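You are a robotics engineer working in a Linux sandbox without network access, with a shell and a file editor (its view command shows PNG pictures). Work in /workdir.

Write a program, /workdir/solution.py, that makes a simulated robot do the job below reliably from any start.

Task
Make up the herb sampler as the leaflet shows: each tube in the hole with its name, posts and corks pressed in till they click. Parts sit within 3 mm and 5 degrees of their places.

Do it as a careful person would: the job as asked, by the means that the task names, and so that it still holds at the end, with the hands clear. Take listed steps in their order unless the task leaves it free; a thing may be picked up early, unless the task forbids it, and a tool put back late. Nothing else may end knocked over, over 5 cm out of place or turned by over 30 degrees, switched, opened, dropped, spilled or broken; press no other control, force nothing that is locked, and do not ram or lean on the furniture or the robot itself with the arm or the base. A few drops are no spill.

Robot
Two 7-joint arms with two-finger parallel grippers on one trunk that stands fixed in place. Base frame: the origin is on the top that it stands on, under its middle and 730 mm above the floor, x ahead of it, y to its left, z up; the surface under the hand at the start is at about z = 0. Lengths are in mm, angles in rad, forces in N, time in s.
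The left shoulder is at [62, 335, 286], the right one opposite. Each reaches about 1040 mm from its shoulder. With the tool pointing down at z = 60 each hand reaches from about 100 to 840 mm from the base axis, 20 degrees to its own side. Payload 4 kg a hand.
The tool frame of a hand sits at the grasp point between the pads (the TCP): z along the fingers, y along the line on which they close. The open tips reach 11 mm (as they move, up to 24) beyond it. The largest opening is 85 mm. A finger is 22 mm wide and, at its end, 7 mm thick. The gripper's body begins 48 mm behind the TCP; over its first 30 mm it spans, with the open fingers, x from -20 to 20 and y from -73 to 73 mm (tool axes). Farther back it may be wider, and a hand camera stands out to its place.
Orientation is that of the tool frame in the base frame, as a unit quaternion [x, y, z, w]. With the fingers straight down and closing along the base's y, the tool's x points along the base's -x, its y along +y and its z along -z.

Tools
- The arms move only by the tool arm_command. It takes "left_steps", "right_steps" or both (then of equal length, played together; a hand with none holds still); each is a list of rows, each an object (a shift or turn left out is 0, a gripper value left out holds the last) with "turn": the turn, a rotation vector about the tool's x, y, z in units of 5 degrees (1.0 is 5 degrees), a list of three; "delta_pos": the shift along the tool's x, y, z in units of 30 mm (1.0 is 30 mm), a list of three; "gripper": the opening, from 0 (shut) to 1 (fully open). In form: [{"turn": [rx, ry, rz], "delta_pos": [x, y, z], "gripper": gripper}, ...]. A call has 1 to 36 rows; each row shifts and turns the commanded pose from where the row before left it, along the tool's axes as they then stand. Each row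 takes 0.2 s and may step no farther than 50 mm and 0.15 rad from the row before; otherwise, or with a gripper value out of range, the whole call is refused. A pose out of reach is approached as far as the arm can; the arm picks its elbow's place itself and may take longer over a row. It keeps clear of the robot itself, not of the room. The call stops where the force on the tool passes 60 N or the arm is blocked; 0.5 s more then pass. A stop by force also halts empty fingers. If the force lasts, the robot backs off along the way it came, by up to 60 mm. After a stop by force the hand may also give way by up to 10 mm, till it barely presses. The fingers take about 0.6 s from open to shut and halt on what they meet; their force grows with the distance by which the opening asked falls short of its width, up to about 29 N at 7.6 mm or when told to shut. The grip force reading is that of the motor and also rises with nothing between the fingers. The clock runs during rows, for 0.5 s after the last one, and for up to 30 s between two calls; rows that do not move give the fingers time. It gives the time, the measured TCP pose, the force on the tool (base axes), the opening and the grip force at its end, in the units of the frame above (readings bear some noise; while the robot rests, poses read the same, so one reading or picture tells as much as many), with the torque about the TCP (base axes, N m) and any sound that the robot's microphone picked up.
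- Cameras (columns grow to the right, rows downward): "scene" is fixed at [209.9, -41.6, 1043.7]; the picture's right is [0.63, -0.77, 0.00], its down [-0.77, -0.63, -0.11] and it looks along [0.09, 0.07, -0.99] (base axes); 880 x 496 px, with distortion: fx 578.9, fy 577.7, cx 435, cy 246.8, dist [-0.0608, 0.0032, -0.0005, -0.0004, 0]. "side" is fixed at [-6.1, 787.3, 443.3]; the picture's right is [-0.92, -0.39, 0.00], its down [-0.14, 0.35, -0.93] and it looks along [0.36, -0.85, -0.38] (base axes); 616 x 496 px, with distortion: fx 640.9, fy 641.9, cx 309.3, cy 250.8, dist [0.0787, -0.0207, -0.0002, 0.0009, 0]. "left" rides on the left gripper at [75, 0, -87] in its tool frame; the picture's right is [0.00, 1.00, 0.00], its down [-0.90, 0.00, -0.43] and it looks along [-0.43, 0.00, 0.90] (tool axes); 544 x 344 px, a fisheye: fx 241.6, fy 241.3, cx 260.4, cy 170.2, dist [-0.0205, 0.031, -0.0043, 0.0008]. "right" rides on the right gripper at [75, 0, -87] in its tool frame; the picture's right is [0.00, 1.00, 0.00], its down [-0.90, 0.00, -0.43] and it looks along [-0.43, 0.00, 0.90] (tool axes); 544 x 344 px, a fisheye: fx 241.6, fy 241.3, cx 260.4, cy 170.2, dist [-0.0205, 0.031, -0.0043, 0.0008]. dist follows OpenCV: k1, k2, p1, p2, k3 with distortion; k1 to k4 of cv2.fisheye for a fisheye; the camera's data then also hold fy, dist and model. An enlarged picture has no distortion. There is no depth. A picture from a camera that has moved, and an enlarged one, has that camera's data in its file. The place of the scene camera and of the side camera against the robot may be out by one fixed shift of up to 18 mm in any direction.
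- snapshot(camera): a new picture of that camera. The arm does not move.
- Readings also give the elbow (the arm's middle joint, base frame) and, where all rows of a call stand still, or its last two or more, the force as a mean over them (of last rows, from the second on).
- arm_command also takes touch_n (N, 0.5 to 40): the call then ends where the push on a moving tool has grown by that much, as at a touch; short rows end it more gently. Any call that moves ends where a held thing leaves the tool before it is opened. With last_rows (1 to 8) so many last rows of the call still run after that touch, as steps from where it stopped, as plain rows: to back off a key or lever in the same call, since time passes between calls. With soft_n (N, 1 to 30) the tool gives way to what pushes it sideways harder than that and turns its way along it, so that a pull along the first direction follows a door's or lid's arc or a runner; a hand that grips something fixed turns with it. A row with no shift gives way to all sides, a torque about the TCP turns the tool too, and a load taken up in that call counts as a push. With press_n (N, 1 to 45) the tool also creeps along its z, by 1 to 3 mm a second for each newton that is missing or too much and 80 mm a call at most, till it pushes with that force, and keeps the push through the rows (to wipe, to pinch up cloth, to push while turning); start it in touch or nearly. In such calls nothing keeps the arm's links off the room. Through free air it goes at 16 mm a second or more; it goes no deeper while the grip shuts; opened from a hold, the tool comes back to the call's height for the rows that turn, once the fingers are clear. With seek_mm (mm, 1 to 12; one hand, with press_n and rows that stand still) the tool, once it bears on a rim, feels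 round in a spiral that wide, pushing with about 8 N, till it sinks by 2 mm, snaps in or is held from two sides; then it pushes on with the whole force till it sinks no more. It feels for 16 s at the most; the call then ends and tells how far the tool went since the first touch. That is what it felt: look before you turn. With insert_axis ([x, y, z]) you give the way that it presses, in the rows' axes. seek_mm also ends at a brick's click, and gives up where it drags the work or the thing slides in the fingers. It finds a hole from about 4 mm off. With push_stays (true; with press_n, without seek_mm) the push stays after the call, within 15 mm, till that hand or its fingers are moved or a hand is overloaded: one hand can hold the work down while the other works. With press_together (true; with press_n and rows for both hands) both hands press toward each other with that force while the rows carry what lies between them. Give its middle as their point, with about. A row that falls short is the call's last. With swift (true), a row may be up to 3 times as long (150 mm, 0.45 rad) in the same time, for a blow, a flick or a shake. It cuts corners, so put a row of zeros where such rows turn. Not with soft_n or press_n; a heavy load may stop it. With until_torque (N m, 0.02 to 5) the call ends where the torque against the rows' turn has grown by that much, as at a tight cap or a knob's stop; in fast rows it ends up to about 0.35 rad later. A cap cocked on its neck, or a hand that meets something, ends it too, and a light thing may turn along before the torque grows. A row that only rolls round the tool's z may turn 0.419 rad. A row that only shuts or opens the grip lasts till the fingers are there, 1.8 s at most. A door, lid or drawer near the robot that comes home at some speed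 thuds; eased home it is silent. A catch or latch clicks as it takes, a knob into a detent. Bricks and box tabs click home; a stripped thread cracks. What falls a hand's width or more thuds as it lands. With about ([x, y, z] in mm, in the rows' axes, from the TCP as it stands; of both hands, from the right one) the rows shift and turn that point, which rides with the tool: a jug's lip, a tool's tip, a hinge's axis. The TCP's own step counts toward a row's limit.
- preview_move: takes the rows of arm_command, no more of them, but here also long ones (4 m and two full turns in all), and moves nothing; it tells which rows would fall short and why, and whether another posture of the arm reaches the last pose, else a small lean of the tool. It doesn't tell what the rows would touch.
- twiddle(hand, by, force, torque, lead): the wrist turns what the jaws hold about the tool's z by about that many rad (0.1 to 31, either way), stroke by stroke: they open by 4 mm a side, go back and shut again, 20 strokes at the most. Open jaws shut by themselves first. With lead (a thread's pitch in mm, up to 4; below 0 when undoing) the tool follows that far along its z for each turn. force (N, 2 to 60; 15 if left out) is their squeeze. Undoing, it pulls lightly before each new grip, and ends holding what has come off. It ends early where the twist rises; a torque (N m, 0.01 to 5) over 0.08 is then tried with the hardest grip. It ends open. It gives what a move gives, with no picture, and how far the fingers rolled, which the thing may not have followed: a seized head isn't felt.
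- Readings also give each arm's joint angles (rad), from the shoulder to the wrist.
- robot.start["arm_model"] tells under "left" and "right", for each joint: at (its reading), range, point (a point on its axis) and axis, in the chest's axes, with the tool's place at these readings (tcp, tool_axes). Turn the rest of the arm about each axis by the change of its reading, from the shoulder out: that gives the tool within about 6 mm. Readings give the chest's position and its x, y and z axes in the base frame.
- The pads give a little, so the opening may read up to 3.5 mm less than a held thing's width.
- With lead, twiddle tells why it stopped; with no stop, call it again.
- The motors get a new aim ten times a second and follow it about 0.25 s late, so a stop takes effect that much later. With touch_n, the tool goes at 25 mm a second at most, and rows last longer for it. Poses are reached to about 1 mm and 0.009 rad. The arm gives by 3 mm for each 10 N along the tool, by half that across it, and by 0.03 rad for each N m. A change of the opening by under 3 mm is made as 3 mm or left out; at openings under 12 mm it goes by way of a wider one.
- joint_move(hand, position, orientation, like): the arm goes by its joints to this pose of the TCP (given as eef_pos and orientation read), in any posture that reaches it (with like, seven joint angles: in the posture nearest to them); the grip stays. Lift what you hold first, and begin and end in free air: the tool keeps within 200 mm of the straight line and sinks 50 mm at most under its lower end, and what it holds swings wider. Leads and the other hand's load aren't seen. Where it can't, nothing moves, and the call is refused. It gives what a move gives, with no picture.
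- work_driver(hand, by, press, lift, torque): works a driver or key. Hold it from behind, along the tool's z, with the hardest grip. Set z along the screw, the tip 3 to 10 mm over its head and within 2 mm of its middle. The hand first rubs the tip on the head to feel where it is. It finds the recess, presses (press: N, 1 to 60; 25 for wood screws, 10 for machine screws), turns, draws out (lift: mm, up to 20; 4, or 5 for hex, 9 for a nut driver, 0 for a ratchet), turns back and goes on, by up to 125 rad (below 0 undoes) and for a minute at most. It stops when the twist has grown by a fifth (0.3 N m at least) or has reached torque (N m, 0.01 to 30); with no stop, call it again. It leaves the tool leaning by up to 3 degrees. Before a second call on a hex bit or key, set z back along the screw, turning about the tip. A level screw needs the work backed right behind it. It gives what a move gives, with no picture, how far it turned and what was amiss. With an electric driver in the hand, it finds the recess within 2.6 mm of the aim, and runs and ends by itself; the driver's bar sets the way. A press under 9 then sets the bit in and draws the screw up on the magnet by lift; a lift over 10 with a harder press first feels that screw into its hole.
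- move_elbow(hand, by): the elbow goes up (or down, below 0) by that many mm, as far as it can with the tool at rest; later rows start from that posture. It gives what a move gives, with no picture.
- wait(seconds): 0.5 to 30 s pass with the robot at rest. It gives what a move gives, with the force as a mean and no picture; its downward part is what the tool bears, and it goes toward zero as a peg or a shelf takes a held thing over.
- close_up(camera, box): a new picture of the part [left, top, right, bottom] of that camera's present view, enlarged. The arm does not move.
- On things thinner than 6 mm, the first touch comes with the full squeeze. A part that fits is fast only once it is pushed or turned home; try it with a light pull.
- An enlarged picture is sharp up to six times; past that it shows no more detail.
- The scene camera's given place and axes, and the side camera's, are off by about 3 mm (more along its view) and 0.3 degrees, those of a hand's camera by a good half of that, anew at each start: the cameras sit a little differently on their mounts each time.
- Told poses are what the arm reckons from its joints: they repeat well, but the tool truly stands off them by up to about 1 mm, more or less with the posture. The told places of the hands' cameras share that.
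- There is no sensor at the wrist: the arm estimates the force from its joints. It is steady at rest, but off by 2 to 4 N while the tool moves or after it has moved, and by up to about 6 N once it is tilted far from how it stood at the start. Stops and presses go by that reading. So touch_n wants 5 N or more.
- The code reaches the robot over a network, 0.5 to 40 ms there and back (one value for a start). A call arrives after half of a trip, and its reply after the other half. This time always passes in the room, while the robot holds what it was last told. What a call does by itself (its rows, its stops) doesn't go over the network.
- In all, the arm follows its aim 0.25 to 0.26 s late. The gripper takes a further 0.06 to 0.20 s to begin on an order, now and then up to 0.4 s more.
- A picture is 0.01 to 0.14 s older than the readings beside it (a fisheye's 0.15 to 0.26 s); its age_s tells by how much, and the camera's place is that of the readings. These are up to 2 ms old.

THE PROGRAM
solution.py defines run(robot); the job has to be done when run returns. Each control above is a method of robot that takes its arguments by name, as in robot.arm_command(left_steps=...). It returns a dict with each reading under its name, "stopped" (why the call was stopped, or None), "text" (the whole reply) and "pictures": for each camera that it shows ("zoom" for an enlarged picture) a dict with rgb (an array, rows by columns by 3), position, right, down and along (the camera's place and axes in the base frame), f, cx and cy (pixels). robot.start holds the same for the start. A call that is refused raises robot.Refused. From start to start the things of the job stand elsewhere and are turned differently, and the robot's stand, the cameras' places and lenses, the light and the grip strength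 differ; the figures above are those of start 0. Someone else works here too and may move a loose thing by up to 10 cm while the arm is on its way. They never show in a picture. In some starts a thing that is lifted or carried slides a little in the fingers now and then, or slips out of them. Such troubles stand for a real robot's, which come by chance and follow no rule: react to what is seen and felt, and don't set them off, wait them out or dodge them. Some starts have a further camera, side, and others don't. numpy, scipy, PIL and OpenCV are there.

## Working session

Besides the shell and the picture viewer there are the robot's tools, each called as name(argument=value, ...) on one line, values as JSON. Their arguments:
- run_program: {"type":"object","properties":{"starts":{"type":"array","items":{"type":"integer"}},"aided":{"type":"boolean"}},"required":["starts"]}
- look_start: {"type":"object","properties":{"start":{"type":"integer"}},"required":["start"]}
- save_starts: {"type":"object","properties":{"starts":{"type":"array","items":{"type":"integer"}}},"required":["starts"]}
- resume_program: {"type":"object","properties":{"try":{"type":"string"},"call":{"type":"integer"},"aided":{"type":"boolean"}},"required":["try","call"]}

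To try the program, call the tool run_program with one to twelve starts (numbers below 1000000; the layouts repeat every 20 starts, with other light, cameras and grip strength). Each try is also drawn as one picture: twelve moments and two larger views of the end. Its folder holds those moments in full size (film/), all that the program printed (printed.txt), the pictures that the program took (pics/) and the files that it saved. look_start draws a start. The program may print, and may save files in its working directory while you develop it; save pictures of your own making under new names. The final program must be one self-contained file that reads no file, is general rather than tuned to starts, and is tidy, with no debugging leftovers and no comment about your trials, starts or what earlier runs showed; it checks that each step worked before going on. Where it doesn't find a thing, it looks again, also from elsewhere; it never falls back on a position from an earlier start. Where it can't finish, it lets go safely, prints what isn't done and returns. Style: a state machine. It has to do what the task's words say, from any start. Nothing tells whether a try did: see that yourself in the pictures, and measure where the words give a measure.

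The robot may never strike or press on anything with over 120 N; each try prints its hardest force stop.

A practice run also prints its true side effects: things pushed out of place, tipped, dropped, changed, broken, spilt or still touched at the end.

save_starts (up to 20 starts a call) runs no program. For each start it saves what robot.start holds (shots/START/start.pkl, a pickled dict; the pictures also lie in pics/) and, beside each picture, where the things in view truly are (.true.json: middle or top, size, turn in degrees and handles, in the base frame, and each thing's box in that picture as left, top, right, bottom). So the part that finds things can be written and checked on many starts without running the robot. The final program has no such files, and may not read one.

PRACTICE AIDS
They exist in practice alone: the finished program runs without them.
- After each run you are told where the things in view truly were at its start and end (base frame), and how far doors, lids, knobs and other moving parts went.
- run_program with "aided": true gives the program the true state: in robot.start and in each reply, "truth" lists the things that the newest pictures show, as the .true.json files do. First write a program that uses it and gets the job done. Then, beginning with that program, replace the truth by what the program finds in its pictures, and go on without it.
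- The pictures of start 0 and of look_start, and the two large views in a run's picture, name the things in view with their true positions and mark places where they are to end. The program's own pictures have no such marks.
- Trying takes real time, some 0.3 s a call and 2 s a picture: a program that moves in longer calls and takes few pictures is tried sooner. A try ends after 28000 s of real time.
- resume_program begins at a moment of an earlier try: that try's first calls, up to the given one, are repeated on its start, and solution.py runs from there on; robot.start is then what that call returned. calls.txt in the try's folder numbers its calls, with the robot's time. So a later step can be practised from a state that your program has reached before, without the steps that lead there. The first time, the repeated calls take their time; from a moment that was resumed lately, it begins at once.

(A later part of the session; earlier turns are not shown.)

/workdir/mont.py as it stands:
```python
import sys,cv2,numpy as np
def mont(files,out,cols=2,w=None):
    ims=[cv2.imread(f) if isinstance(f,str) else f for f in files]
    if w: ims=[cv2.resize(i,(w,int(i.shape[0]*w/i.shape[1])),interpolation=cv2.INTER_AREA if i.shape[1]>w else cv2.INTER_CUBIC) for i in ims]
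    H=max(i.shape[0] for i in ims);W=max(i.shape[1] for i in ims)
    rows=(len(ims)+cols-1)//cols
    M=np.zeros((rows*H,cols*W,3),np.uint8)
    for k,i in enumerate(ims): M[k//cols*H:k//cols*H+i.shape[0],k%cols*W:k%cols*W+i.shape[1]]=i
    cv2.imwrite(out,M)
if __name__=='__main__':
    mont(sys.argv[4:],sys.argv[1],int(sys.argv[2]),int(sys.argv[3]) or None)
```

View /workdir/pics/a.png

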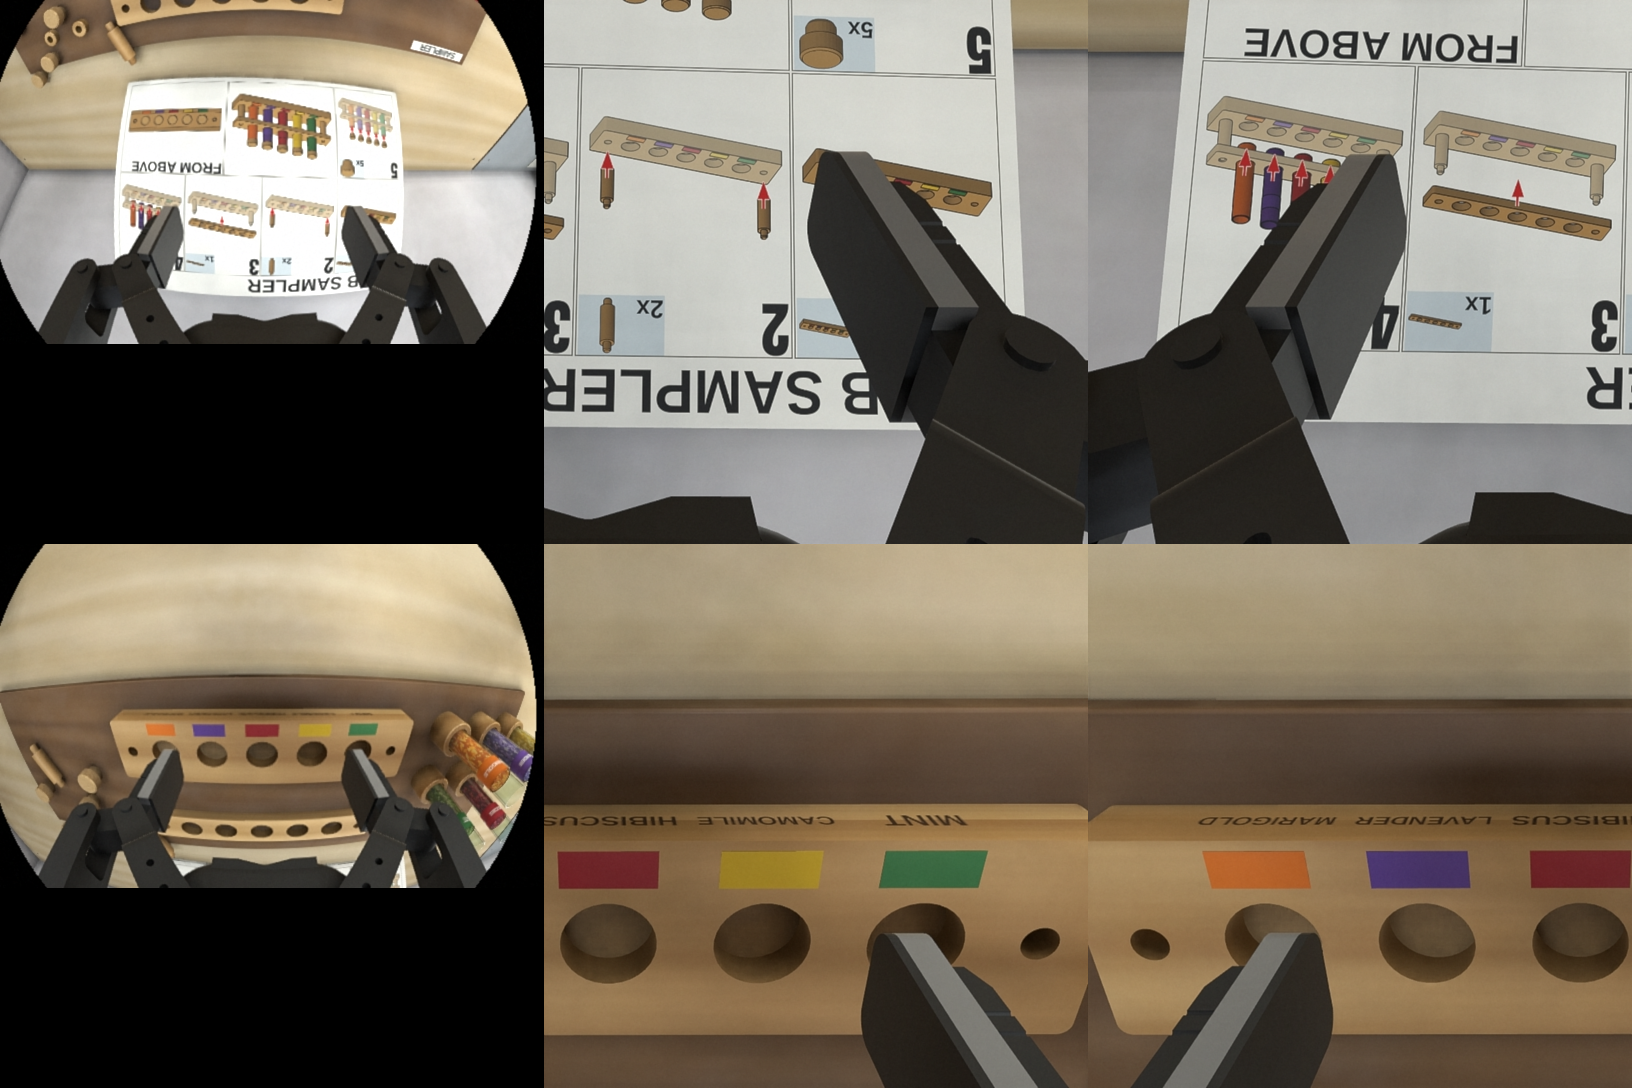

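```bash
mkdir -p /workdir/dev; cd /workdir/dev; cat > lib.py <<'E'
import numpy as np, cv2, time, pickle, re
from scipy.spatial.transform import Rotation as Rot
np.set_printoptions(precision=2,suppress=True,linewidth=200)
def unit(v): v=np.asarray(v,float); return v/np.linalg.norm(v)
def project(p,P):
    d=np.asarray(P,float)-p['position']
    c=d@np.array([p['right'],p['down'],p['along']]).T
    if p.get('model')=='fisheye':
        r=np.hypot(c[...,0],c[...,1])+1e-9; th=np.arctan2(r,c[...,2]); k=p['dist']; t2=th*th
        s=th*(1+t2*(k[0]+t2*(k[1]+t2*(k[2]+t2*k[3]))))/r
        x,y=c[...,0]*s,c[...,1]*s
    else:
        x,y=c[...,0]/c[...,2],c[...,1]/c[...,2]
        if p.get('dist') is not None:
            k1,k2,p1,p2,k3=p['dist']; r2=x*x+y*y; g=1+r2*(k1+r2*(k2+r2*k3))
            x,y=x*g+2*p1*x*y+p2*(r2+2*x*x),y*g+p1*(r2+2*y*y)+2*p2*x*y
    return np.stack([x*p['f']+p['cx'],y*p.get('fy',p['f'])+p['cy']],-1)
def tool_R(yaw=0,tilt=0):
    # yaw: direction (deg) in which the camera looks; tilt>0: fingers swing toward the camera's side (camera above)
    return Rot.from_euler('z',yaw,degrees=True).as_matrix()@np.diag([-1.,1,-1])@Rot.from_euler('y',tilt,degrees=True).as_matrix()
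class Bot:
    def __init__(s,robot):
        s.robot=robot; s.r=robot.start; s.cam=dict(robot.start['pictures']); s.n=0
    def pose(s,h): return np.array(s.r[h+'_eef_pos']),Rot.from_quat(s.r[h+'_orientation']).as_matrix()
    def rows(s,h,way,step=45,ang=0.14):
        p,R=s.pose(h); out=[]
        for p1,R1 in way:
            p1=np.array(p1,float); w=Rot.from_matrix(R.T@R1).as_rotvec(); d=p1-p
            n=max(1,int(np.ceil(max(np.linalg.norm(d)/step,np.linalg.norm(w)/ang))))
            for i in range(n):
                out.append({'delta_pos':list(R.T@d/n/30),'turn':list(w/n/np.radians(5))})
                R=R@Rot.from_rotvec(w/n).as_matrix()
            p=p1
        return out
    def cmd(s,h,rows,**k):
        s.r=s.robot.arm_command(**{h+'_steps':rows},**k); return s.r
    def show(s,h,tag=''):
        r=s.r; ex=[l for l in r['text'].split('\n') if not re.match(r'(t:|left_|right_|chest|left joints|right joints)',l)]
        print(tag,'t',r['t'],r[h+'_eef_pos'],r[h+'_orientation'],'F',r[h+'_ft_force'],'w',r[h+'_gripper_width'],r[h+'_grip_force'],r['stopped'],ex)
    def go(s,h,p,R=None,step=45,grip=None,tag='',**k):
        if R is None: R=s.pose(h)[1]
        rows=s.rows(h,[(p,R)],step)
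        if grip is not None: rows[0]['gripper']=grip/85
        for i in range(0,len(rows),36): s.cmd(h,rows[i:i+36],**k)
        s.show(h,tag+' ->%s'%np.round(p,1))
    def grip(s,h,w):
        s.cmd(h,[{'gripper':w/85}]); s.show(h,'grip%s'%w)
    def snap(s,c):
        r=s.robot.snapshot(camera=c); s.cam[c]=r['pictures'][c]; s.truth=r.get('truth'); return s.cam[c]
    def zoom(s,c,P,m):
        p=dict(s.cam[c])
        if c in('left','right'):
            t,R=s.pose(c); p['position']=t+R@[75,0,-87]; p['right']=R[:,1]; p['down']=R@[-.902,0,-.4318]; p['along']=R@[-.4318,0,.902]
        u=project(p,P); H,W=p['rgb'].shape[:2]
        b=[max(0,u[0]-m),max(0,u[1]-m),min(W,u[0]+m),min(H,u[1]+m)]
        r=s.robot.close_up(camera=c,box=[int(x) for x in b]); s.truth=r.get('truth'); return r['pictures']['zoom']
E
cat > e1.py <<'E'
def run(robot):
    b=Bot(robot); h='right'
    b.go('left',[330,400,380],tool_R())
    b.go(h,[315,-296,120],tool_R(26))
    for k in range(4): b.go(h,[315,-296,120],tool_R(26))
    b.cmd(h,[{}]); b.show(h)
    for k in range(4): b.cmd(h,[{'delta_pos':[0.01,0,0]}]); b.show(h,'small')
    for k in range(4): b.cmd(h,[{'delta_pos':[0,0.02,0]}]); b.show(h,'small')
    b.snap(h)
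    b.zoom(h,[315,-296,19],55); b.zoom(h,[362,-328,23],45)
    b.go(h,[340,-240,90],tool_R(0,-30))
    b.snap(h)
    b.zoom(h,[385,-200,19],45); b.zoom(h,[320,-210,23],45)
    for w in (60,40,28,18,0):
        b.grip(h,w); b.snap(h)
    print(robot.preview_move(right_steps=[{'delta_pos':[0,0,-5]},{'turn':[0,0,30]},{'turn':[0,0,30]},{'delta_pos':[0,0,-40]}]))
    b.go('left',[330,400,500],tool_R())
    b.go(h,[260,0,200],tool_R(-20))
    b.snap('side')
    b.zoom('side',[250,0,290],130)
    b.zoom('side',[260,0,220],50)
    b.grip(h,40)
    b.go(h,[260,0,200],tool_R(70))
    b.zoom('side',[250,0,290],130)
    b.zoom('side',[260,0,220],60)
    b.zoom('side',[390,-200,20],50)
E
cat lib.py e1.py > ../solution.py
```

```text
(no output)
```

run_program(starts=[1], aided=true)

```text
start 1: the program ran to its end; ended at 25 s after 43 calls; force stops 0; side effects: none; picture: runs/005_start1/film.png
truly, at the start (base frame, mm): rack rail middle [390.0, -10.0, 16.0], turned -90.0 degrees; mint tube middle [330.0, 190.0, 68.0], turned -120.0 degrees; camomile tube middle [260.0, 310.0, 68.0], turned -105.0 degrees; hibiscus tube middle [330.0, 250.0, 68.0], turned -90.0 degrees; lavender tube middle [260.0, 250.0, 68.0], turned -75.0 degrees; marigold tube middle [260.0, 190.0, 68.0], turned -60.0 degrees; rack post middle [438.0, -151.0, 19.0], turned 106.0 degrees; rack post middle [315.0, -296.0, 19.0], turned 116.0 degrees; cork stopper middle [370.0, -237.0, 23.0], turned 92.0 degrees; cork stopper middle [362.0, -328.0, 23.0], turned -114.0 degrees; cork stopper middle [433.0, -286.0, 23.0], turned 21.0 degrees; cork stopper middle [320.0, -210.0, 23.0], turned -90.0 degrees; cork stopper middle [461.0, -345.0, 13.0], turned 89.0 degrees; rack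 base middle [270.0, -10.0, 21.0], turned -90.0 degrees; sampler board middle [330.0, -10.0, 19.0], turned -90.0 degrees; herb sampler leaflet middle [615.0, 34.0, 133.0], turned -92.0 degrees
truly, at the end (base frame, mm): rack rail middle [390.0, -10.0, 16.0], turned -90.0 degrees; mint tube middle [330.0, 190.0, 68.0], turned -120.0 degrees; camomile tube middle [260.0, 310.0, 68.0], turned -105.0 degrees; hibiscus tube middle [330.0, 250.0, 68.0], turned -90.0 degrees; lavender tube middle [260.0, 250.0, 68.0], turned -75.0 degrees; marigold tube middle [260.0, 190.0, 68.0], turned -60.0 degrees; rack post middle [438.0, -151.0, 19.0], turned 106.0 degrees; rack post middle [315.0, -296.0, 19.0], turned 116.0 degrees; cork stopper middle [370.0, -237.0, 23.0], turned 92.0 degrees; cork stopper middle [362.0, -328.0, 23.0], turned -114.0 degrees; cork stopper middle [433.0, -286.0, 23.0], turned 21.0 degrees; cork stopper middle [320.0, -210.0, 23.0], turned -90.0 degrees; cork stopper middle [461.0, -345.0, 13.0], turned 89.0 degrees; rack base middle [270.0, -10.0, 21.0], turned -90.0 degrees; sampler board middle [330.0, -10.0, 19.0], turned -90.0 degrees; herb sampler leaflet middle [615.0, 34.0, 133.0], turned -92.0 degrees
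0, 115.0], 'yaw': -90.0, 'tilt': 0, 'foot_top_z': [10.0, 125.0]}, {'name': 'lavender tube', 'centre': [260.0, 250.0, 68.0], 'size': [25.0, 25.0, 115.0], 'yaw': -75.0, 'tilt': 0, 'foot_top_z': [10.0, 125.0]}, {'name': 'marigold tube', 'centre': [260.0, 190.0, 68.0], 'size': [25.0, 25.0, 115.0], 'yaw': -60.0, 'tilt': 0, 'foot_top_z': [10.0, 125.0]}, {'name': 'rack post', 'centre': [438.0, -151.0, 19.0], 'size': [18.0, 18.0, 70.0], 'yaw': 106.0, 'tilt': 90, 'foot_top_z': [8.0, 29.0]}, {'name': 'rack post', 'centre': [315.0, -296.0, 19.0], 'size': [18.0, 18.0, 70.0], 'yaw': 116.0, 'tilt': 90, 'foot_top_z': [8.0, 29.0]}, {'name': 'cork stopper', 'centre': [370.0, -237.0, 23.0], 'size': [28.0, 28.0, 25.0], 'yaw': 92.0, 'tilt': 0, 'foot_top_z': [10.0, 35.0]}, {'name': 'cork stopper', 'centre': [362.0, -328.0, 23.0], 'size': [28.0, 28.0, 25.0], 'yaw': -114.0, 'tilt': 0, 'foot_top_z': [10.0, 35.0]}, {'name': 'cork stopper', 'centre': [433.0, -286.0, 23.0], 'size': [28.0, 28.0, 25.0], 'yaw': 21.0, 'tilt': 0, 'foot_top_z': [10.0, 35.0]}, {'name': 'cork stopper', 'centre': [320.0, -210.0, 23.0], 'size': [28.0, 28.0, 25.0], 'yaw': -90.0, 'tilt': 0, 'foot_top_z': [10.0, 35.0]}, {'name': 'cork stopper', 'centre': [461.0, -345.0, 13.0], 'size': [28.0, 28.0, 25.0], 'yaw': 89.0, 'tilt': 0, 'foot_top_z': [0.0, 25.0]}, {'name': 'rack base', 'centre': [270.0, -10.0, 21.0], 'size': [270.0, 64.0, 22.0], 'yaw': -90.0, 'tilt': 0, 'foot_top_z': [10.0, 32.0]}, {'name': 'sampler board', 'centre': [330.0, -10.0, 19.0], 'size': [720.0, 240.0, 38.0], 'yaw': -90.0, 'tilt': 0, 'foot_top_z': [0.0, 38.0]}, {'name': 'herb sampler leaflet', 'centre': [615.0, 34.0, 133.0], 'size': [420.0, 193.0, 265.0], 'yaw': -92.0, 'tilt': 0, 'foot_top_z': [0.0, 265.0]}], 'pictures': {}}
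 ->[330 400 500] t 21.4 [329.6, 400.3, 500.7] [-0.001, 1.0, -0.001, 0.002] F [-0.8, 1.1, 0.4] w 85.1 0.2 None []
 ->[260   0 200] t 23.5 [271.5, -58.0, 181.0] [0.103, 0.994, 0.001, 0.02] F [0.3, -0.7, 0.5] w 0.0 21.9 None ['right hand out of reach, approached as far as the arm can: row 6 (row 6: joint 1 at its end (1 is at the shoulder); short by 20.0 mm and 0.052 rad)']
grip40 t 24.6 [271.6, -58.1, 180.9] [0.102, 0.995, 0.0, 0.02] F [0.4, -0.7, 0.4] w 40.0 0.0 None []
 ->[260   0 200] t 25.3 [273.5, -55.4, 182.6] [0.074, 0.997, 0.004, 0.024] F [0.5, -0.9, 0.2] w 40.0 0.0 None ['right hand out of reach, approached as far as the arm can: row 1 (row 1: joint 1 at its end (1 is at the shoulder); short by 3.0 mm and 0.07 rad)']
```

```bash
cd /workdir/runs/005_start1; cut -c1-700 printed.txt; ls pics/*.png; cd pics; python3 /workdir/mont.py /workdir/pics/a.png 3 0 $(ls *.png | grep -v ^000 | head -9)
```

```text
 ->[330 400 380] t 3.3 [330.4, 400.3, 379.0] [0.0, 1.0, -0.002, -0.001] F [-0.3, -0.6, 1.1] w 85.1 0.0 None []
 ->[ 315 -296  120] t 5.0 [314.5, -295.9, 120.0] [-0.224, 0.975, -0.002, 0.0] F [0.8, -0.4, -0.2] w 85.1 0.1 None []
 ->[ 315 -296  120] t 5.7 [314.9, -296.1, 119.8] [-0.226, 0.974, 0.0, 0.001] F [1.0, -0.1, 0.3] w 85.1 0.1 None []
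 ->[ 315 -296  120] t 6.4 [314.9, -296.1, 119.8] [-0.226, 0.974, 0.0, 0.001] F [0.8, 0.0, 0.3] w 85.1 0.1 None []
 ->[ 315 -296  120] t 7.1 [315.8, -295.7, 120.5] [-0.221, 0.975, 0.004, -0.001] F [1.3, -0.6, -0.6] w 85.1 0.1 None []
 ->[ 315 -296  120] t 7.8 [314.6, -296.2, 120.6] [-0.226, 0.974, 0.0, 0.001] F [1.0, -0.2, -0.8] w 85.1 0.0 None []
 t 8.5 [314.7, -296.2, 120.6] [-0.226, 0.974, 0.0, 0.001] F [1.1, -0.1, -0.8] w 85.1 0.1 None []
small t 9.2 [314.7, -296.2, 120.6] [-0.226, 0.974, 0.0, 0.001] F [1.2, -0.2, -0.8] w 85.1 0.0 None []
small t 9.9 [314.7, -296.2, 120.6] [-0.226, 0.974, 0.0, 0.001] F [1.0, -0.1, -0.9] w 85.1 0.0 None []
small t 10.6 [313.7, -297.2, 119.5] [-0.226, 0.974, 0.0, 0.001] F [0.7, -0.5, 0.2] w 85.1 0.2 None []
small t 11.3 [313.8, -297.1, 119.5] [-0.226, 0.974, 0.0, 0.001] F [0.7, -0.5, 0.2] w 85.1 0.1 None []
small t 12.0 [313.4, -296.4, 119.3] [-0.226, 0.974, 0.0, 0.001] F [0.2, -0.3, -0.1] w 85.1 0.0 None []
small t 12.7 [313.5, -296.5, 119.3] [-0.226, 0.974, 0.0, 0.001] F [0.2, -0.3, -0.1] w 85.1 0.1 None []
small t 13.4 [312.9, -295.8, 120.1] [-0.226, 0.974, 0.0, 0.001] F [1.0, -0.3, -0.8] w 85.1 0.1 None []
small t 14.1 [311.9, -294.9, 119.8] [-0.226, 0.974, 0.0, 0.001] F [-0.1, -0.5, 0.0] w 85.1 0.0 None []
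 ->[ 340 -240   90] t 15.1 [322.1, -276.9, 110.4] [-0.158, 0.984, -0.001, 0.081] F [1.0, -1.8, -0.4] w 85.1 0.1 None ['right hand out of reach, approached as far as the arm can: row 2 (row 2: joint 4 at its end (1 is at the shoulder); short by 5.0 mm and 0.052 rad)']
grip60 t 16.2 [322.1, -276.9, 110.3] [-0.157, 0.984, -0.001, 0.082] F [1.0, -1.6, -0.5] w 60.5 0.0 None []
grip40 t 17.3 [322.1, -276.9, 110.3] [-0.157, 0.984, -0.001, 0.082] F [0.9, -1.6, -0.5] w 40.3 0.1 None []
grip28 t 18.4 [322.1, -276.9, 110.3] [-0.153, 0.985, -0.001, 0.082] F [0.5, -0.5, -0.2] w 28.5 0.0 None []
grip18 t 19.4 [322.1, -276.9, 110.2] [-0.153, 0.985, -0.001, 0.082] F [0.5, -0.6, -0.1] w 18.2 0.1 None []
grip0 t 20.3 [322.1, -276.9, 110.2] [-0.153, 0.985, -0.001, 0.082] F [0.5, -0.5, -0.1] w 0.0 21.9 None []
{'stopped': None, 'text': 'right hand would fall short: row 4 (row 4: joint 6 at its end (1 is at the shoulder); short by 878.0 mm and 0.0 rad; no clear posture reaches the last pose from here)', 'right hand would fall short': 'row 4 (row 4: joint 6 at its end (1 is at the shoulder); short by 878.0 mm and 0.0 rad; no clear posture reaches the last pose from here)', 'truth': [{'name': 'rack rail', 'centre': [390.0, -10.0, 16.0], 'size': [270.0, 42.0, 12.0], 'yaw': -90.0, 'tilt': 0, 'foot_top_z': [10.0, 22.0]}, {'name': 'mint tube', 'centre': [330.0, 190.0, 68.0], 'size': [25.0, 25.0, 115.0], 'yaw': -120.0, 'tilt': 0, 'foot_top_z': [10.0, 125.0]}, {'name': 'camomile tube', 'centre': [260.0, 31
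 ->[330 400 500] t 21.4 [329.6, 400.3, 500.7] [-0.001, 1.0, -0.001, 0.002] F [-0.8, 1.1, 0.4] w 85.1 0.2 None []
 ->[260   0 200] t 23.5 [271.5, -58.0, 181.0] [0.103, 0.994, 0.001, 0.02] F [0.3, -0.7, 0.5] w 0.0 21.9 None ['right hand out of reach, approached as far as the arm can: row 6 (row 6: joint 1 at its end (1 is at the shoulder); short by 20.0 mm and 0.052 rad)']
grip40 t 24.6 [271.6, -58.1, 180.9] [0.102, 0.995, 0.0, 0.02] F [0.4, -0.7, 0.4] w 40.0 0.0 None []
 ->[260   0 200] t 25.3 [273.5, -55.4, 182.6] [0.074, 0.997, 0.004, 0.024] F [0.5, -0.9, 0.2] w 40.0 0.0 None ['right hand out of reach, approached as far as the arm can: row 1 (row 1: joint 1 at its end (1 is at the shoulder); short by 3.0 mm and 0.07 rad)']
pics/000_left.png
pics/000_right.png
pics/000_scene.png
pics/000_side.png
pics/018_right.png
pics/019_zoom.png
pics/020_zoom.png
pics/022_right.png
pics/023_zoom.png
pics/024_zoom.png
pics/026_right.png
pics/029_right.png
pics/031_right.png
pics/033_right.png
pics/035_right.png
pics/040_side.png
pics/041_zoom.png
pics/042_zoom.png
pics/045_zoom.png
pics/046_zoom.png
pics/047_zoom.png
```

View /workdir/pics/a.png

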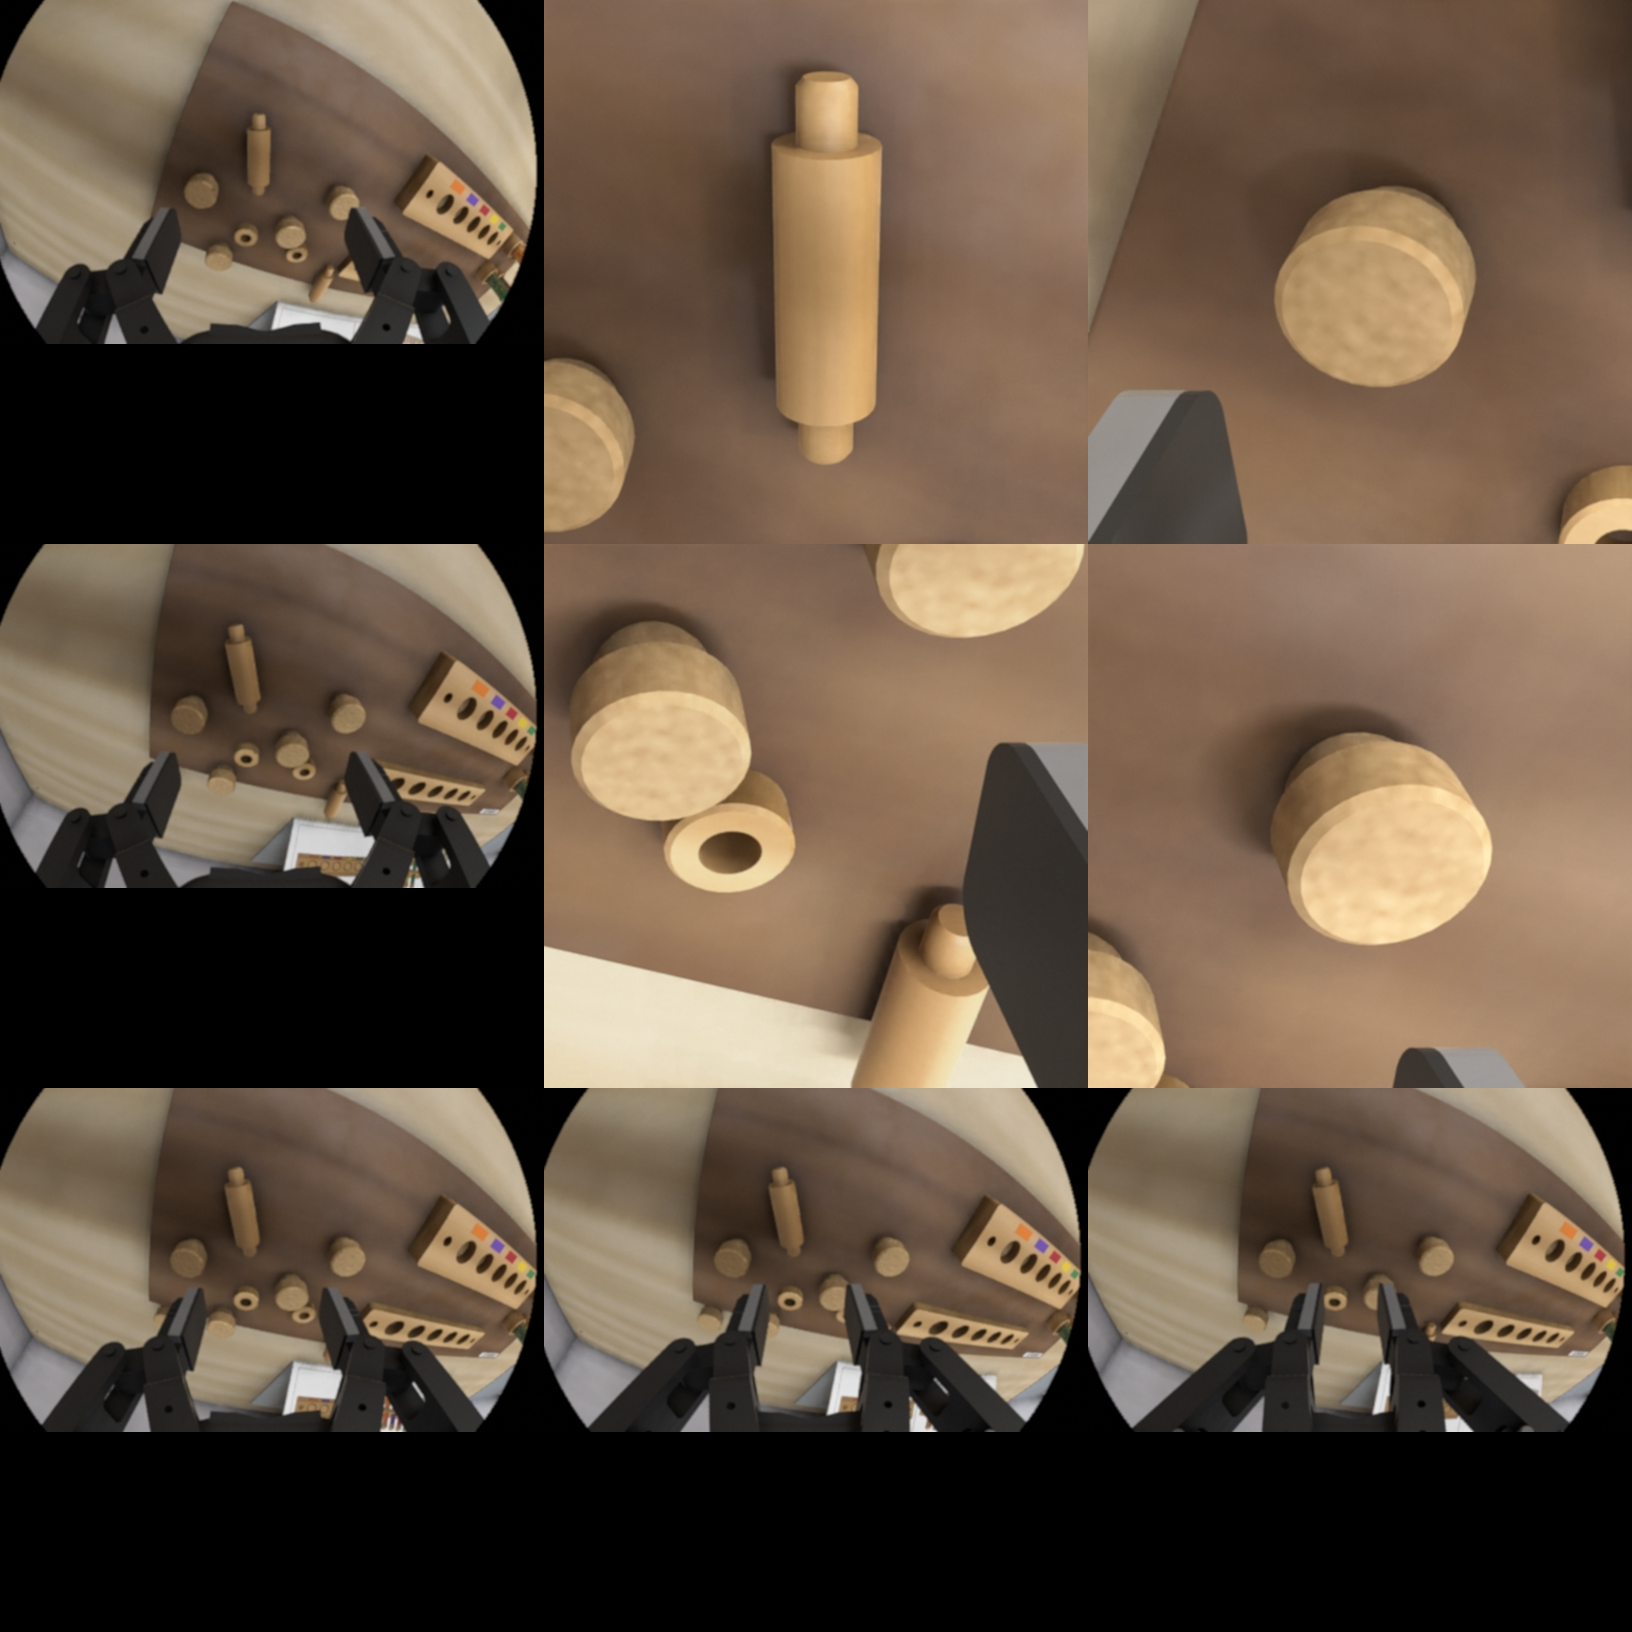

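```bash
cd /workdir/runs/005_start1/pics; python3 /workdir/mont.py /workdir/pics/a.png 3 0 040_side.png 041_zoom.png 042_zoom.png 045_zoom.png 046_zoom.png 047_zoom.png; cd /workdir; python3 -c "
import pickle
for s in range(20):
    st=pickle.load(open(f'shots/{s}/start.pkl','rb'))
    print(s,st['left_joint angles'],st['right_joint angles'],st['arm_model']['left']['point'][0],st['arm_model']['right']['point'][0],st['pictures']['left']['rgb'].shape,st['pictures']['left']['f'],st['pictures']['scene']['rgb'].shape,st['pictures']['scene']['f'],st['pictures']['side']['position'])
"
```

```text
0 [0.363, 0.185, -0.351, 1.513, 0.065, 1.456, 2.424] [-0.41, 0.567, -1.063, 1.506, 0.501, 1.363, 2.454] [60.0, 330.0, -128.3] [60.0, -330.0, -128.3] (344, 544, 3) 241.6 (496, 880, 3) 578.9 [ -6.1 787.3 443.3]
1 [0.429, 0.201, -0.298, 1.48, 0.059, 1.47, 2.412] [2.033, -0.658, 1.351, 1.665, 0.641, 1.628, 2.447] [60.0, 330.0, -128.3] [60.0, -330.0, -128.3] (344, 544, 3) 241.6 (496, 880, 3) 637.2 [124.8 695.6 659.7]
2 [0.12, 0.361, -0.49, 1.593, 0.178, 1.232, 2.498] [-0.597, 0.576, -1.244, 1.555, 0.55, 1.407, 2.452] [60.0, 330.0, -128.3] [60.0, -330.0, -128.3] (344, 544, 3) 241.6 (496, 880, 3) 637.2 [237.8 673.1 719.7]
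3 [-0.604, 0.44, -1.098, 1.518, 0.394, 1.422, 2.628] [-0.084, 0.335, -0.691, 1.609, 0.223, 1.276, 2.496] [60.0, 330.0, -128.3] [60.0, -330.0, -128.3] (344, 544, 3) 241.6 (496, 880, 3) 556.1 [ 58.5 790.5 616.1]
4 [-0.262, 0.351, -0.904, 1.611, 0.283, 1.318, 2.456] [-0.782, 0.648, -1.508, 1.583, 0.648, 1.522, 2.396] [60.0, 330.0, -128.3] [60.0, -330.0, -128.3] (344, 544, 3) 241.6 (496, 880, 3) 627.7 [-757.   968.5  958.7]
5 [-0.166, 0.347, -0.852, 1.464, 0.26, 1.447, 2.452] [-0.702, 0.524, -1.354, 1.435, 0.511, 1.581, 2.525] [60.0, 330.0, -128.3] [60.0, -330.0, -128.3] (344, 544, 3) 241.6 (496, 880, 3) 566.8 [454.6 610.2 749.1]
6 [0.482, 0.22, -0.251, 1.517, 0.056, 1.412, 2.403] [-0.295, 0.274, -0.866, 1.557, 0.211, 1.405, 2.555] [60.0, 330.0, -128.3] [60.0, -330.0, -128.3] (344, 544, 3) 241.6 (496, 880, 3) 575.9 [151.  677.7 688.5]
7 [0.323, 0.6, -0.365, 0.904, 0.202, 1.665, 2.532] [-0.764, 0.663, -1.499, 1.593, 0.661, 1.508, 2.377] [60.0, 330.0, -128.3] [60.0, -330.0, -128.3] (344, 544, 3) 241.6 (496, 880, 3) 488.6 [545.1 586.6 763.7]
8 [-0.124, 0.283, -0.709, 1.496, 0.185, 1.431, 2.552] [0.003, 0.365, -0.663, 1.515, 0.229, 1.339, 2.454] [60.0, 330.0, -128.3] [60.0, -330.0, -128.3] (344, 544, 3) 241.6 (496, 880, 3) 583.0 [281.6 670.9 786.4]
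9 [0.66, 0.49, -0.024, 1.037, 0.012, 1.616, 2.461] [0.452, 0.365, 0.958, 1.648, -0.311, 1.292, -2.58] [60.0, 330.0, -128.3] [60.0, -330.0, -128.3] (344, 544, 3) 241.6 (496, 880, 3) 634.5 [-202.3  402.8  693.2]
10 [0.058, 0.274, -0.49, 1.508, 0.131, 1.393, 2.587] [-0.435, 0.319, -1.093, 1.492, 0.284, 1.499, 2.485] [60.0, 330.0, -128.3] [60.0, -330.0, -128.3] (344, 544, 3) 241.6 (496, 880, 3) 628.5 [180.9 634.7 779.1]
11 [0.358, 0.656, -0.38, 1.002, 0.227, 1.52, 2.464] [0.569, 0.386, 1.162, 1.555, -0.356, 1.433, -2.525] [60.0, 330.0, -128.3] [60.0, -330.0, -128.3] (344, 544, 3) 241.6 (496, 880, 3) 513.8 [327.2 565.8 741.6]
12 [0.312, 0.648, -0.424, 1.061, 0.251, 1.478, 2.459] [-0.024, 0.559, 0.714, 1.391, -0.367, 1.325, -2.391] [60.0, 330.0, -128.3] [60.0, -330.0, -128.3] (344, 544, 3) 241.6 (496, 880, 3) 590.7 [282.9 653.8 642. ]
13 [-0.59, 0.552, -1.03, 1.499, 0.478, 1.36, 2.667] [0.087, 0.412, -0.607, 1.543, 0.243, 1.26, 2.412] [60.0, 330.0, -128.3] [60.0, -330.0, -128.3] (344, 544, 3) 241.6 (496, 880, 3) 438.2 [210.2 781.1 613.4]
14 [0.019, 0.431, -0.702, 1.564, 0.288, 1.253, 2.374] [-0.604, 0.572, -1.253, 1.545, 0.546, 1.422, 2.457] [60.0, 330.0, -128.3] [60.0, -330.0, -128.3] (344, 544, 3) 241.6 (496, 880, 3) 597.4 [ 310.  1059.8  787. ]
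15 [-0.524, 0.672, -1.293, 1.539, 0.648, 1.424, 2.334] [-0.187, 0.349, -0.812, 1.632, 0.262, 1.272, 2.468] [60.0, 330.0, -128.3] [60.0, -330.0, -128.3] (344, 544, 3) 241.6 (496, 880, 3) 605.8 [ -54.5 1009.2 1425.9]
16 [0.276, 0.426, -0.496, 1.227, 0.197, 1.534, 2.403] [0.447, 0.564, 0.911, 1.429, -0.447, 1.363, -2.662] [60.0, 330.0, -128.3] [60.0, -330.0, -128.3] (344, 544, 3) 241.6 (496, 880, 3) 602.8 [ 188.9 1084.5  830.8]
17 [0.098, 0.349, -0.525, 1.541, 0.18, 1.3, 2.498] [-0.545, 0.576, -1.215, 1.517, 0.541, 1.424, 2.445] [60.0, 330.0, -128.3] [60.0, -330.0, -128.3] (344, 544, 3) 241.6 (496, 880, 3) 637.2 [439.8 673.8 690.5]
18 [-0.323, 0.344, -0.63, 1.604, 0.209, 1.262, 2.798] [0.408, 0.499, -0.344, 1.401, 0.169, 1.269, 2.377] [60.0, 330.0, -128.3] [60.0, -330.0, -128.3] (344, 544, 3) 241.6 (496, 880, 3) 562.1 [270.6 625.2 864.3]
19 [-0.11, 0.267, -0.653, 1.566, 0.164, 1.365, 2.581] [2.136, -0.496, 1.335, 1.672, 0.482, 1.59, 2.32] [60.0, 330.0, -128.3] [60.0, -330.0, -128.3] (344, 544, 3) 241.6 (496, 880, 3) 599.7 [101.5 734.9 664.2]
```

View /workdir/pics/a.png

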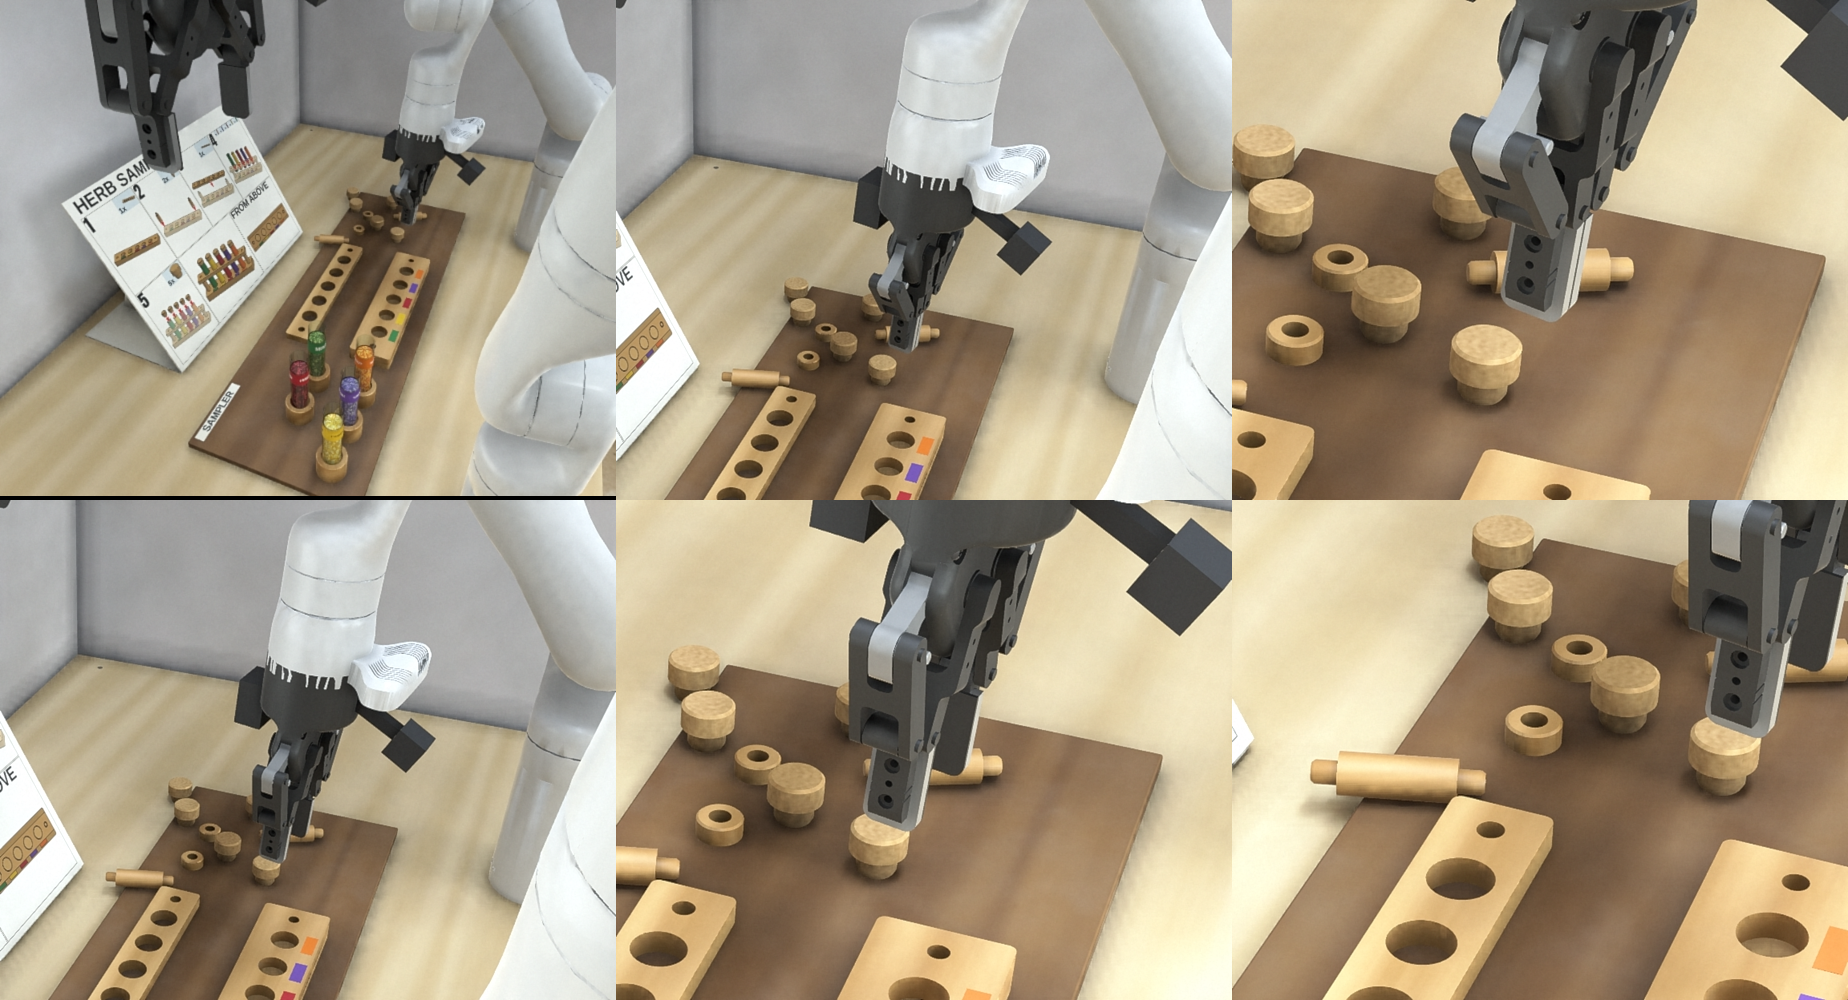

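```bash
cd /workdir/dev; cat > tools.py <<'E'
import json,glob,sys,os
sys.path.insert(0,'/workdir'); sys.path.insert(0,'/workdir/dev')
import numpy as np, cv2
from lib import project
from mont import mont
def load(f):
    f=f[:-4] if f.endswith('.png') else f
    p={k:(np.array(v,float) if isinstance(v,list) else v) for k,v in json.load(open(f+'.json')).items()}
    p['rgb']=cv2.imread(f+'.png')[:,:,::-1].copy(); return p
def ortho(p,x0,x1,y0,y1,z,s):
    X,Y=np.meshgrid(np.arange(x1,x0,-1/s),np.arange(y1,y0,-1/s),indexing='ij')
    u=project(p,np.stack([X,Y,0*X+z],-1)).astype(np.float32)
    return cv2.remap(p['rgb'],u[...,0],u[...,1],cv2.INTER_LINEAR)
def truth(s):
    T={}
    for f in glob.glob(f'/workdir/shots/{s}/pics/*.true.json'):
        for t in json.load(open(f))['things']: T[(t['name'],tuple(t['centre']))]=t
    return list(T.values())
E
python3 - <<'E'
from tools import *
ims=[]
for s in [0,2,5,8,9,12,13,16,18]:
    p=load(f'/workdir/shots/{s}/pics/000_scene')
    im=ortho(p,-200,900,-1000,700,0,0.35)[:,:,::-1].copy()
    for x in range(-200,900,100): cv2.line(im,(0,int((900-x)*.35)),(600,int((900-x)*.35)),(255,0,0) if x else (0,0,255),1)
    for y in range(-1000,700,100): cv2.line(im,(int((700-y)*.35),0),(int((700-y)*.35),600),(255,0,0) if y else (0,0,255),1)
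    cv2.putText(im,str(s),(5,25),0,.8,(0,255,0),2)
    ims.append(im)
mont(ims,'/workdir/pics/a.png',3)
# base and rail from the scene close-up
p=load('/workdir/runs/003_start1/pics/009_zoom')
from scipy import ndimage as ni
for z,box in ((32,(220,320,-170,150)),(22,(350,430,-170,150))):
    s=5; im=ortho(p,*box,z,s); g=cv2.GaussianBlur(im[...,0],(0,0),1.5).astype(float)
    top=np.percentile(g,75); m=g>0.8*top
    l,n=ni.label(~m)
    for i,sl in enumerate(ni.find_objects(l)):
        a=(l==i+1)
        if 500<a.sum()<30000:
            a=ni.binary_fill_holes(a); c=ni.center_of_mass(a); print(z,round(box[1]-c[0]/s,1),round(box[3]-c[1]/s,1),'d',round(2*np.sqrt(a.sum()/np.pi)/s,1))
p=load('/workdir/runs/003_start1/pics/008_zoom')
s=5;box=(300,460,-340,-100); im=ortho(p,*box,20,s); g=cv2.GaussianBlur(im[...,0],(0,0),1.5).astype(float); m=g>135
for mm in (m,~m):
  l,n=ni.label(mm)
  for i,sl in enumerate(ni.find_objects(l)):
        a=(l==i+1)
        if 500<a.sum()<30000:
            a=ni.binary_fill_holes(a); c=ni.center_of_mass(a); print(round(box[1]-c[0]/s,1),round(box[3]-c[1]/s,1),'d',round(2*np.sqrt(a.sum()/np.pi)/s,1))
E
```

```text
32 268.6 41.7 d 26.6
32 268.6 -0.6 d 26.8
32 268.6 -42.9 d 26.8
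32 268.6 -85.2 d 26.9
32 268.6 83.9 d 26.5
32 268.6 118.2 d 10.7
32 268.6 -119.5 d 11.1
32 244.9 83.9 d 19.2
32 245.0 -43.0 d 19.1
22 389.3 41.7 d 26.7
22 389.4 -0.6 d 26.8
22 389.3 -42.9 d 26.8
22 389.3 -85.2 d 26.9
22 389.4 84.0 d 26.7
22 389.4 118.2 d 11.5
22 389.4 -119.4 d 11.6
443.0 -132.3 d 36.2
454.8 -333.3 d 13.8
408.3 -150.2 d 10.1
399.2 -201.8 d 23.2
398.7 -262.2 d 23.3
371.9 -229.4 d 28.3
363.9 -321.8 d 28.0
320.5 -285.2 d 30.2
320.7 -201.9 d 28.9
301.6 -117.5 d 11.6
399.5 -262.4 d 11.6
399.3 -202.1 d 11.5
389.8 -119.4 d 11.3
```

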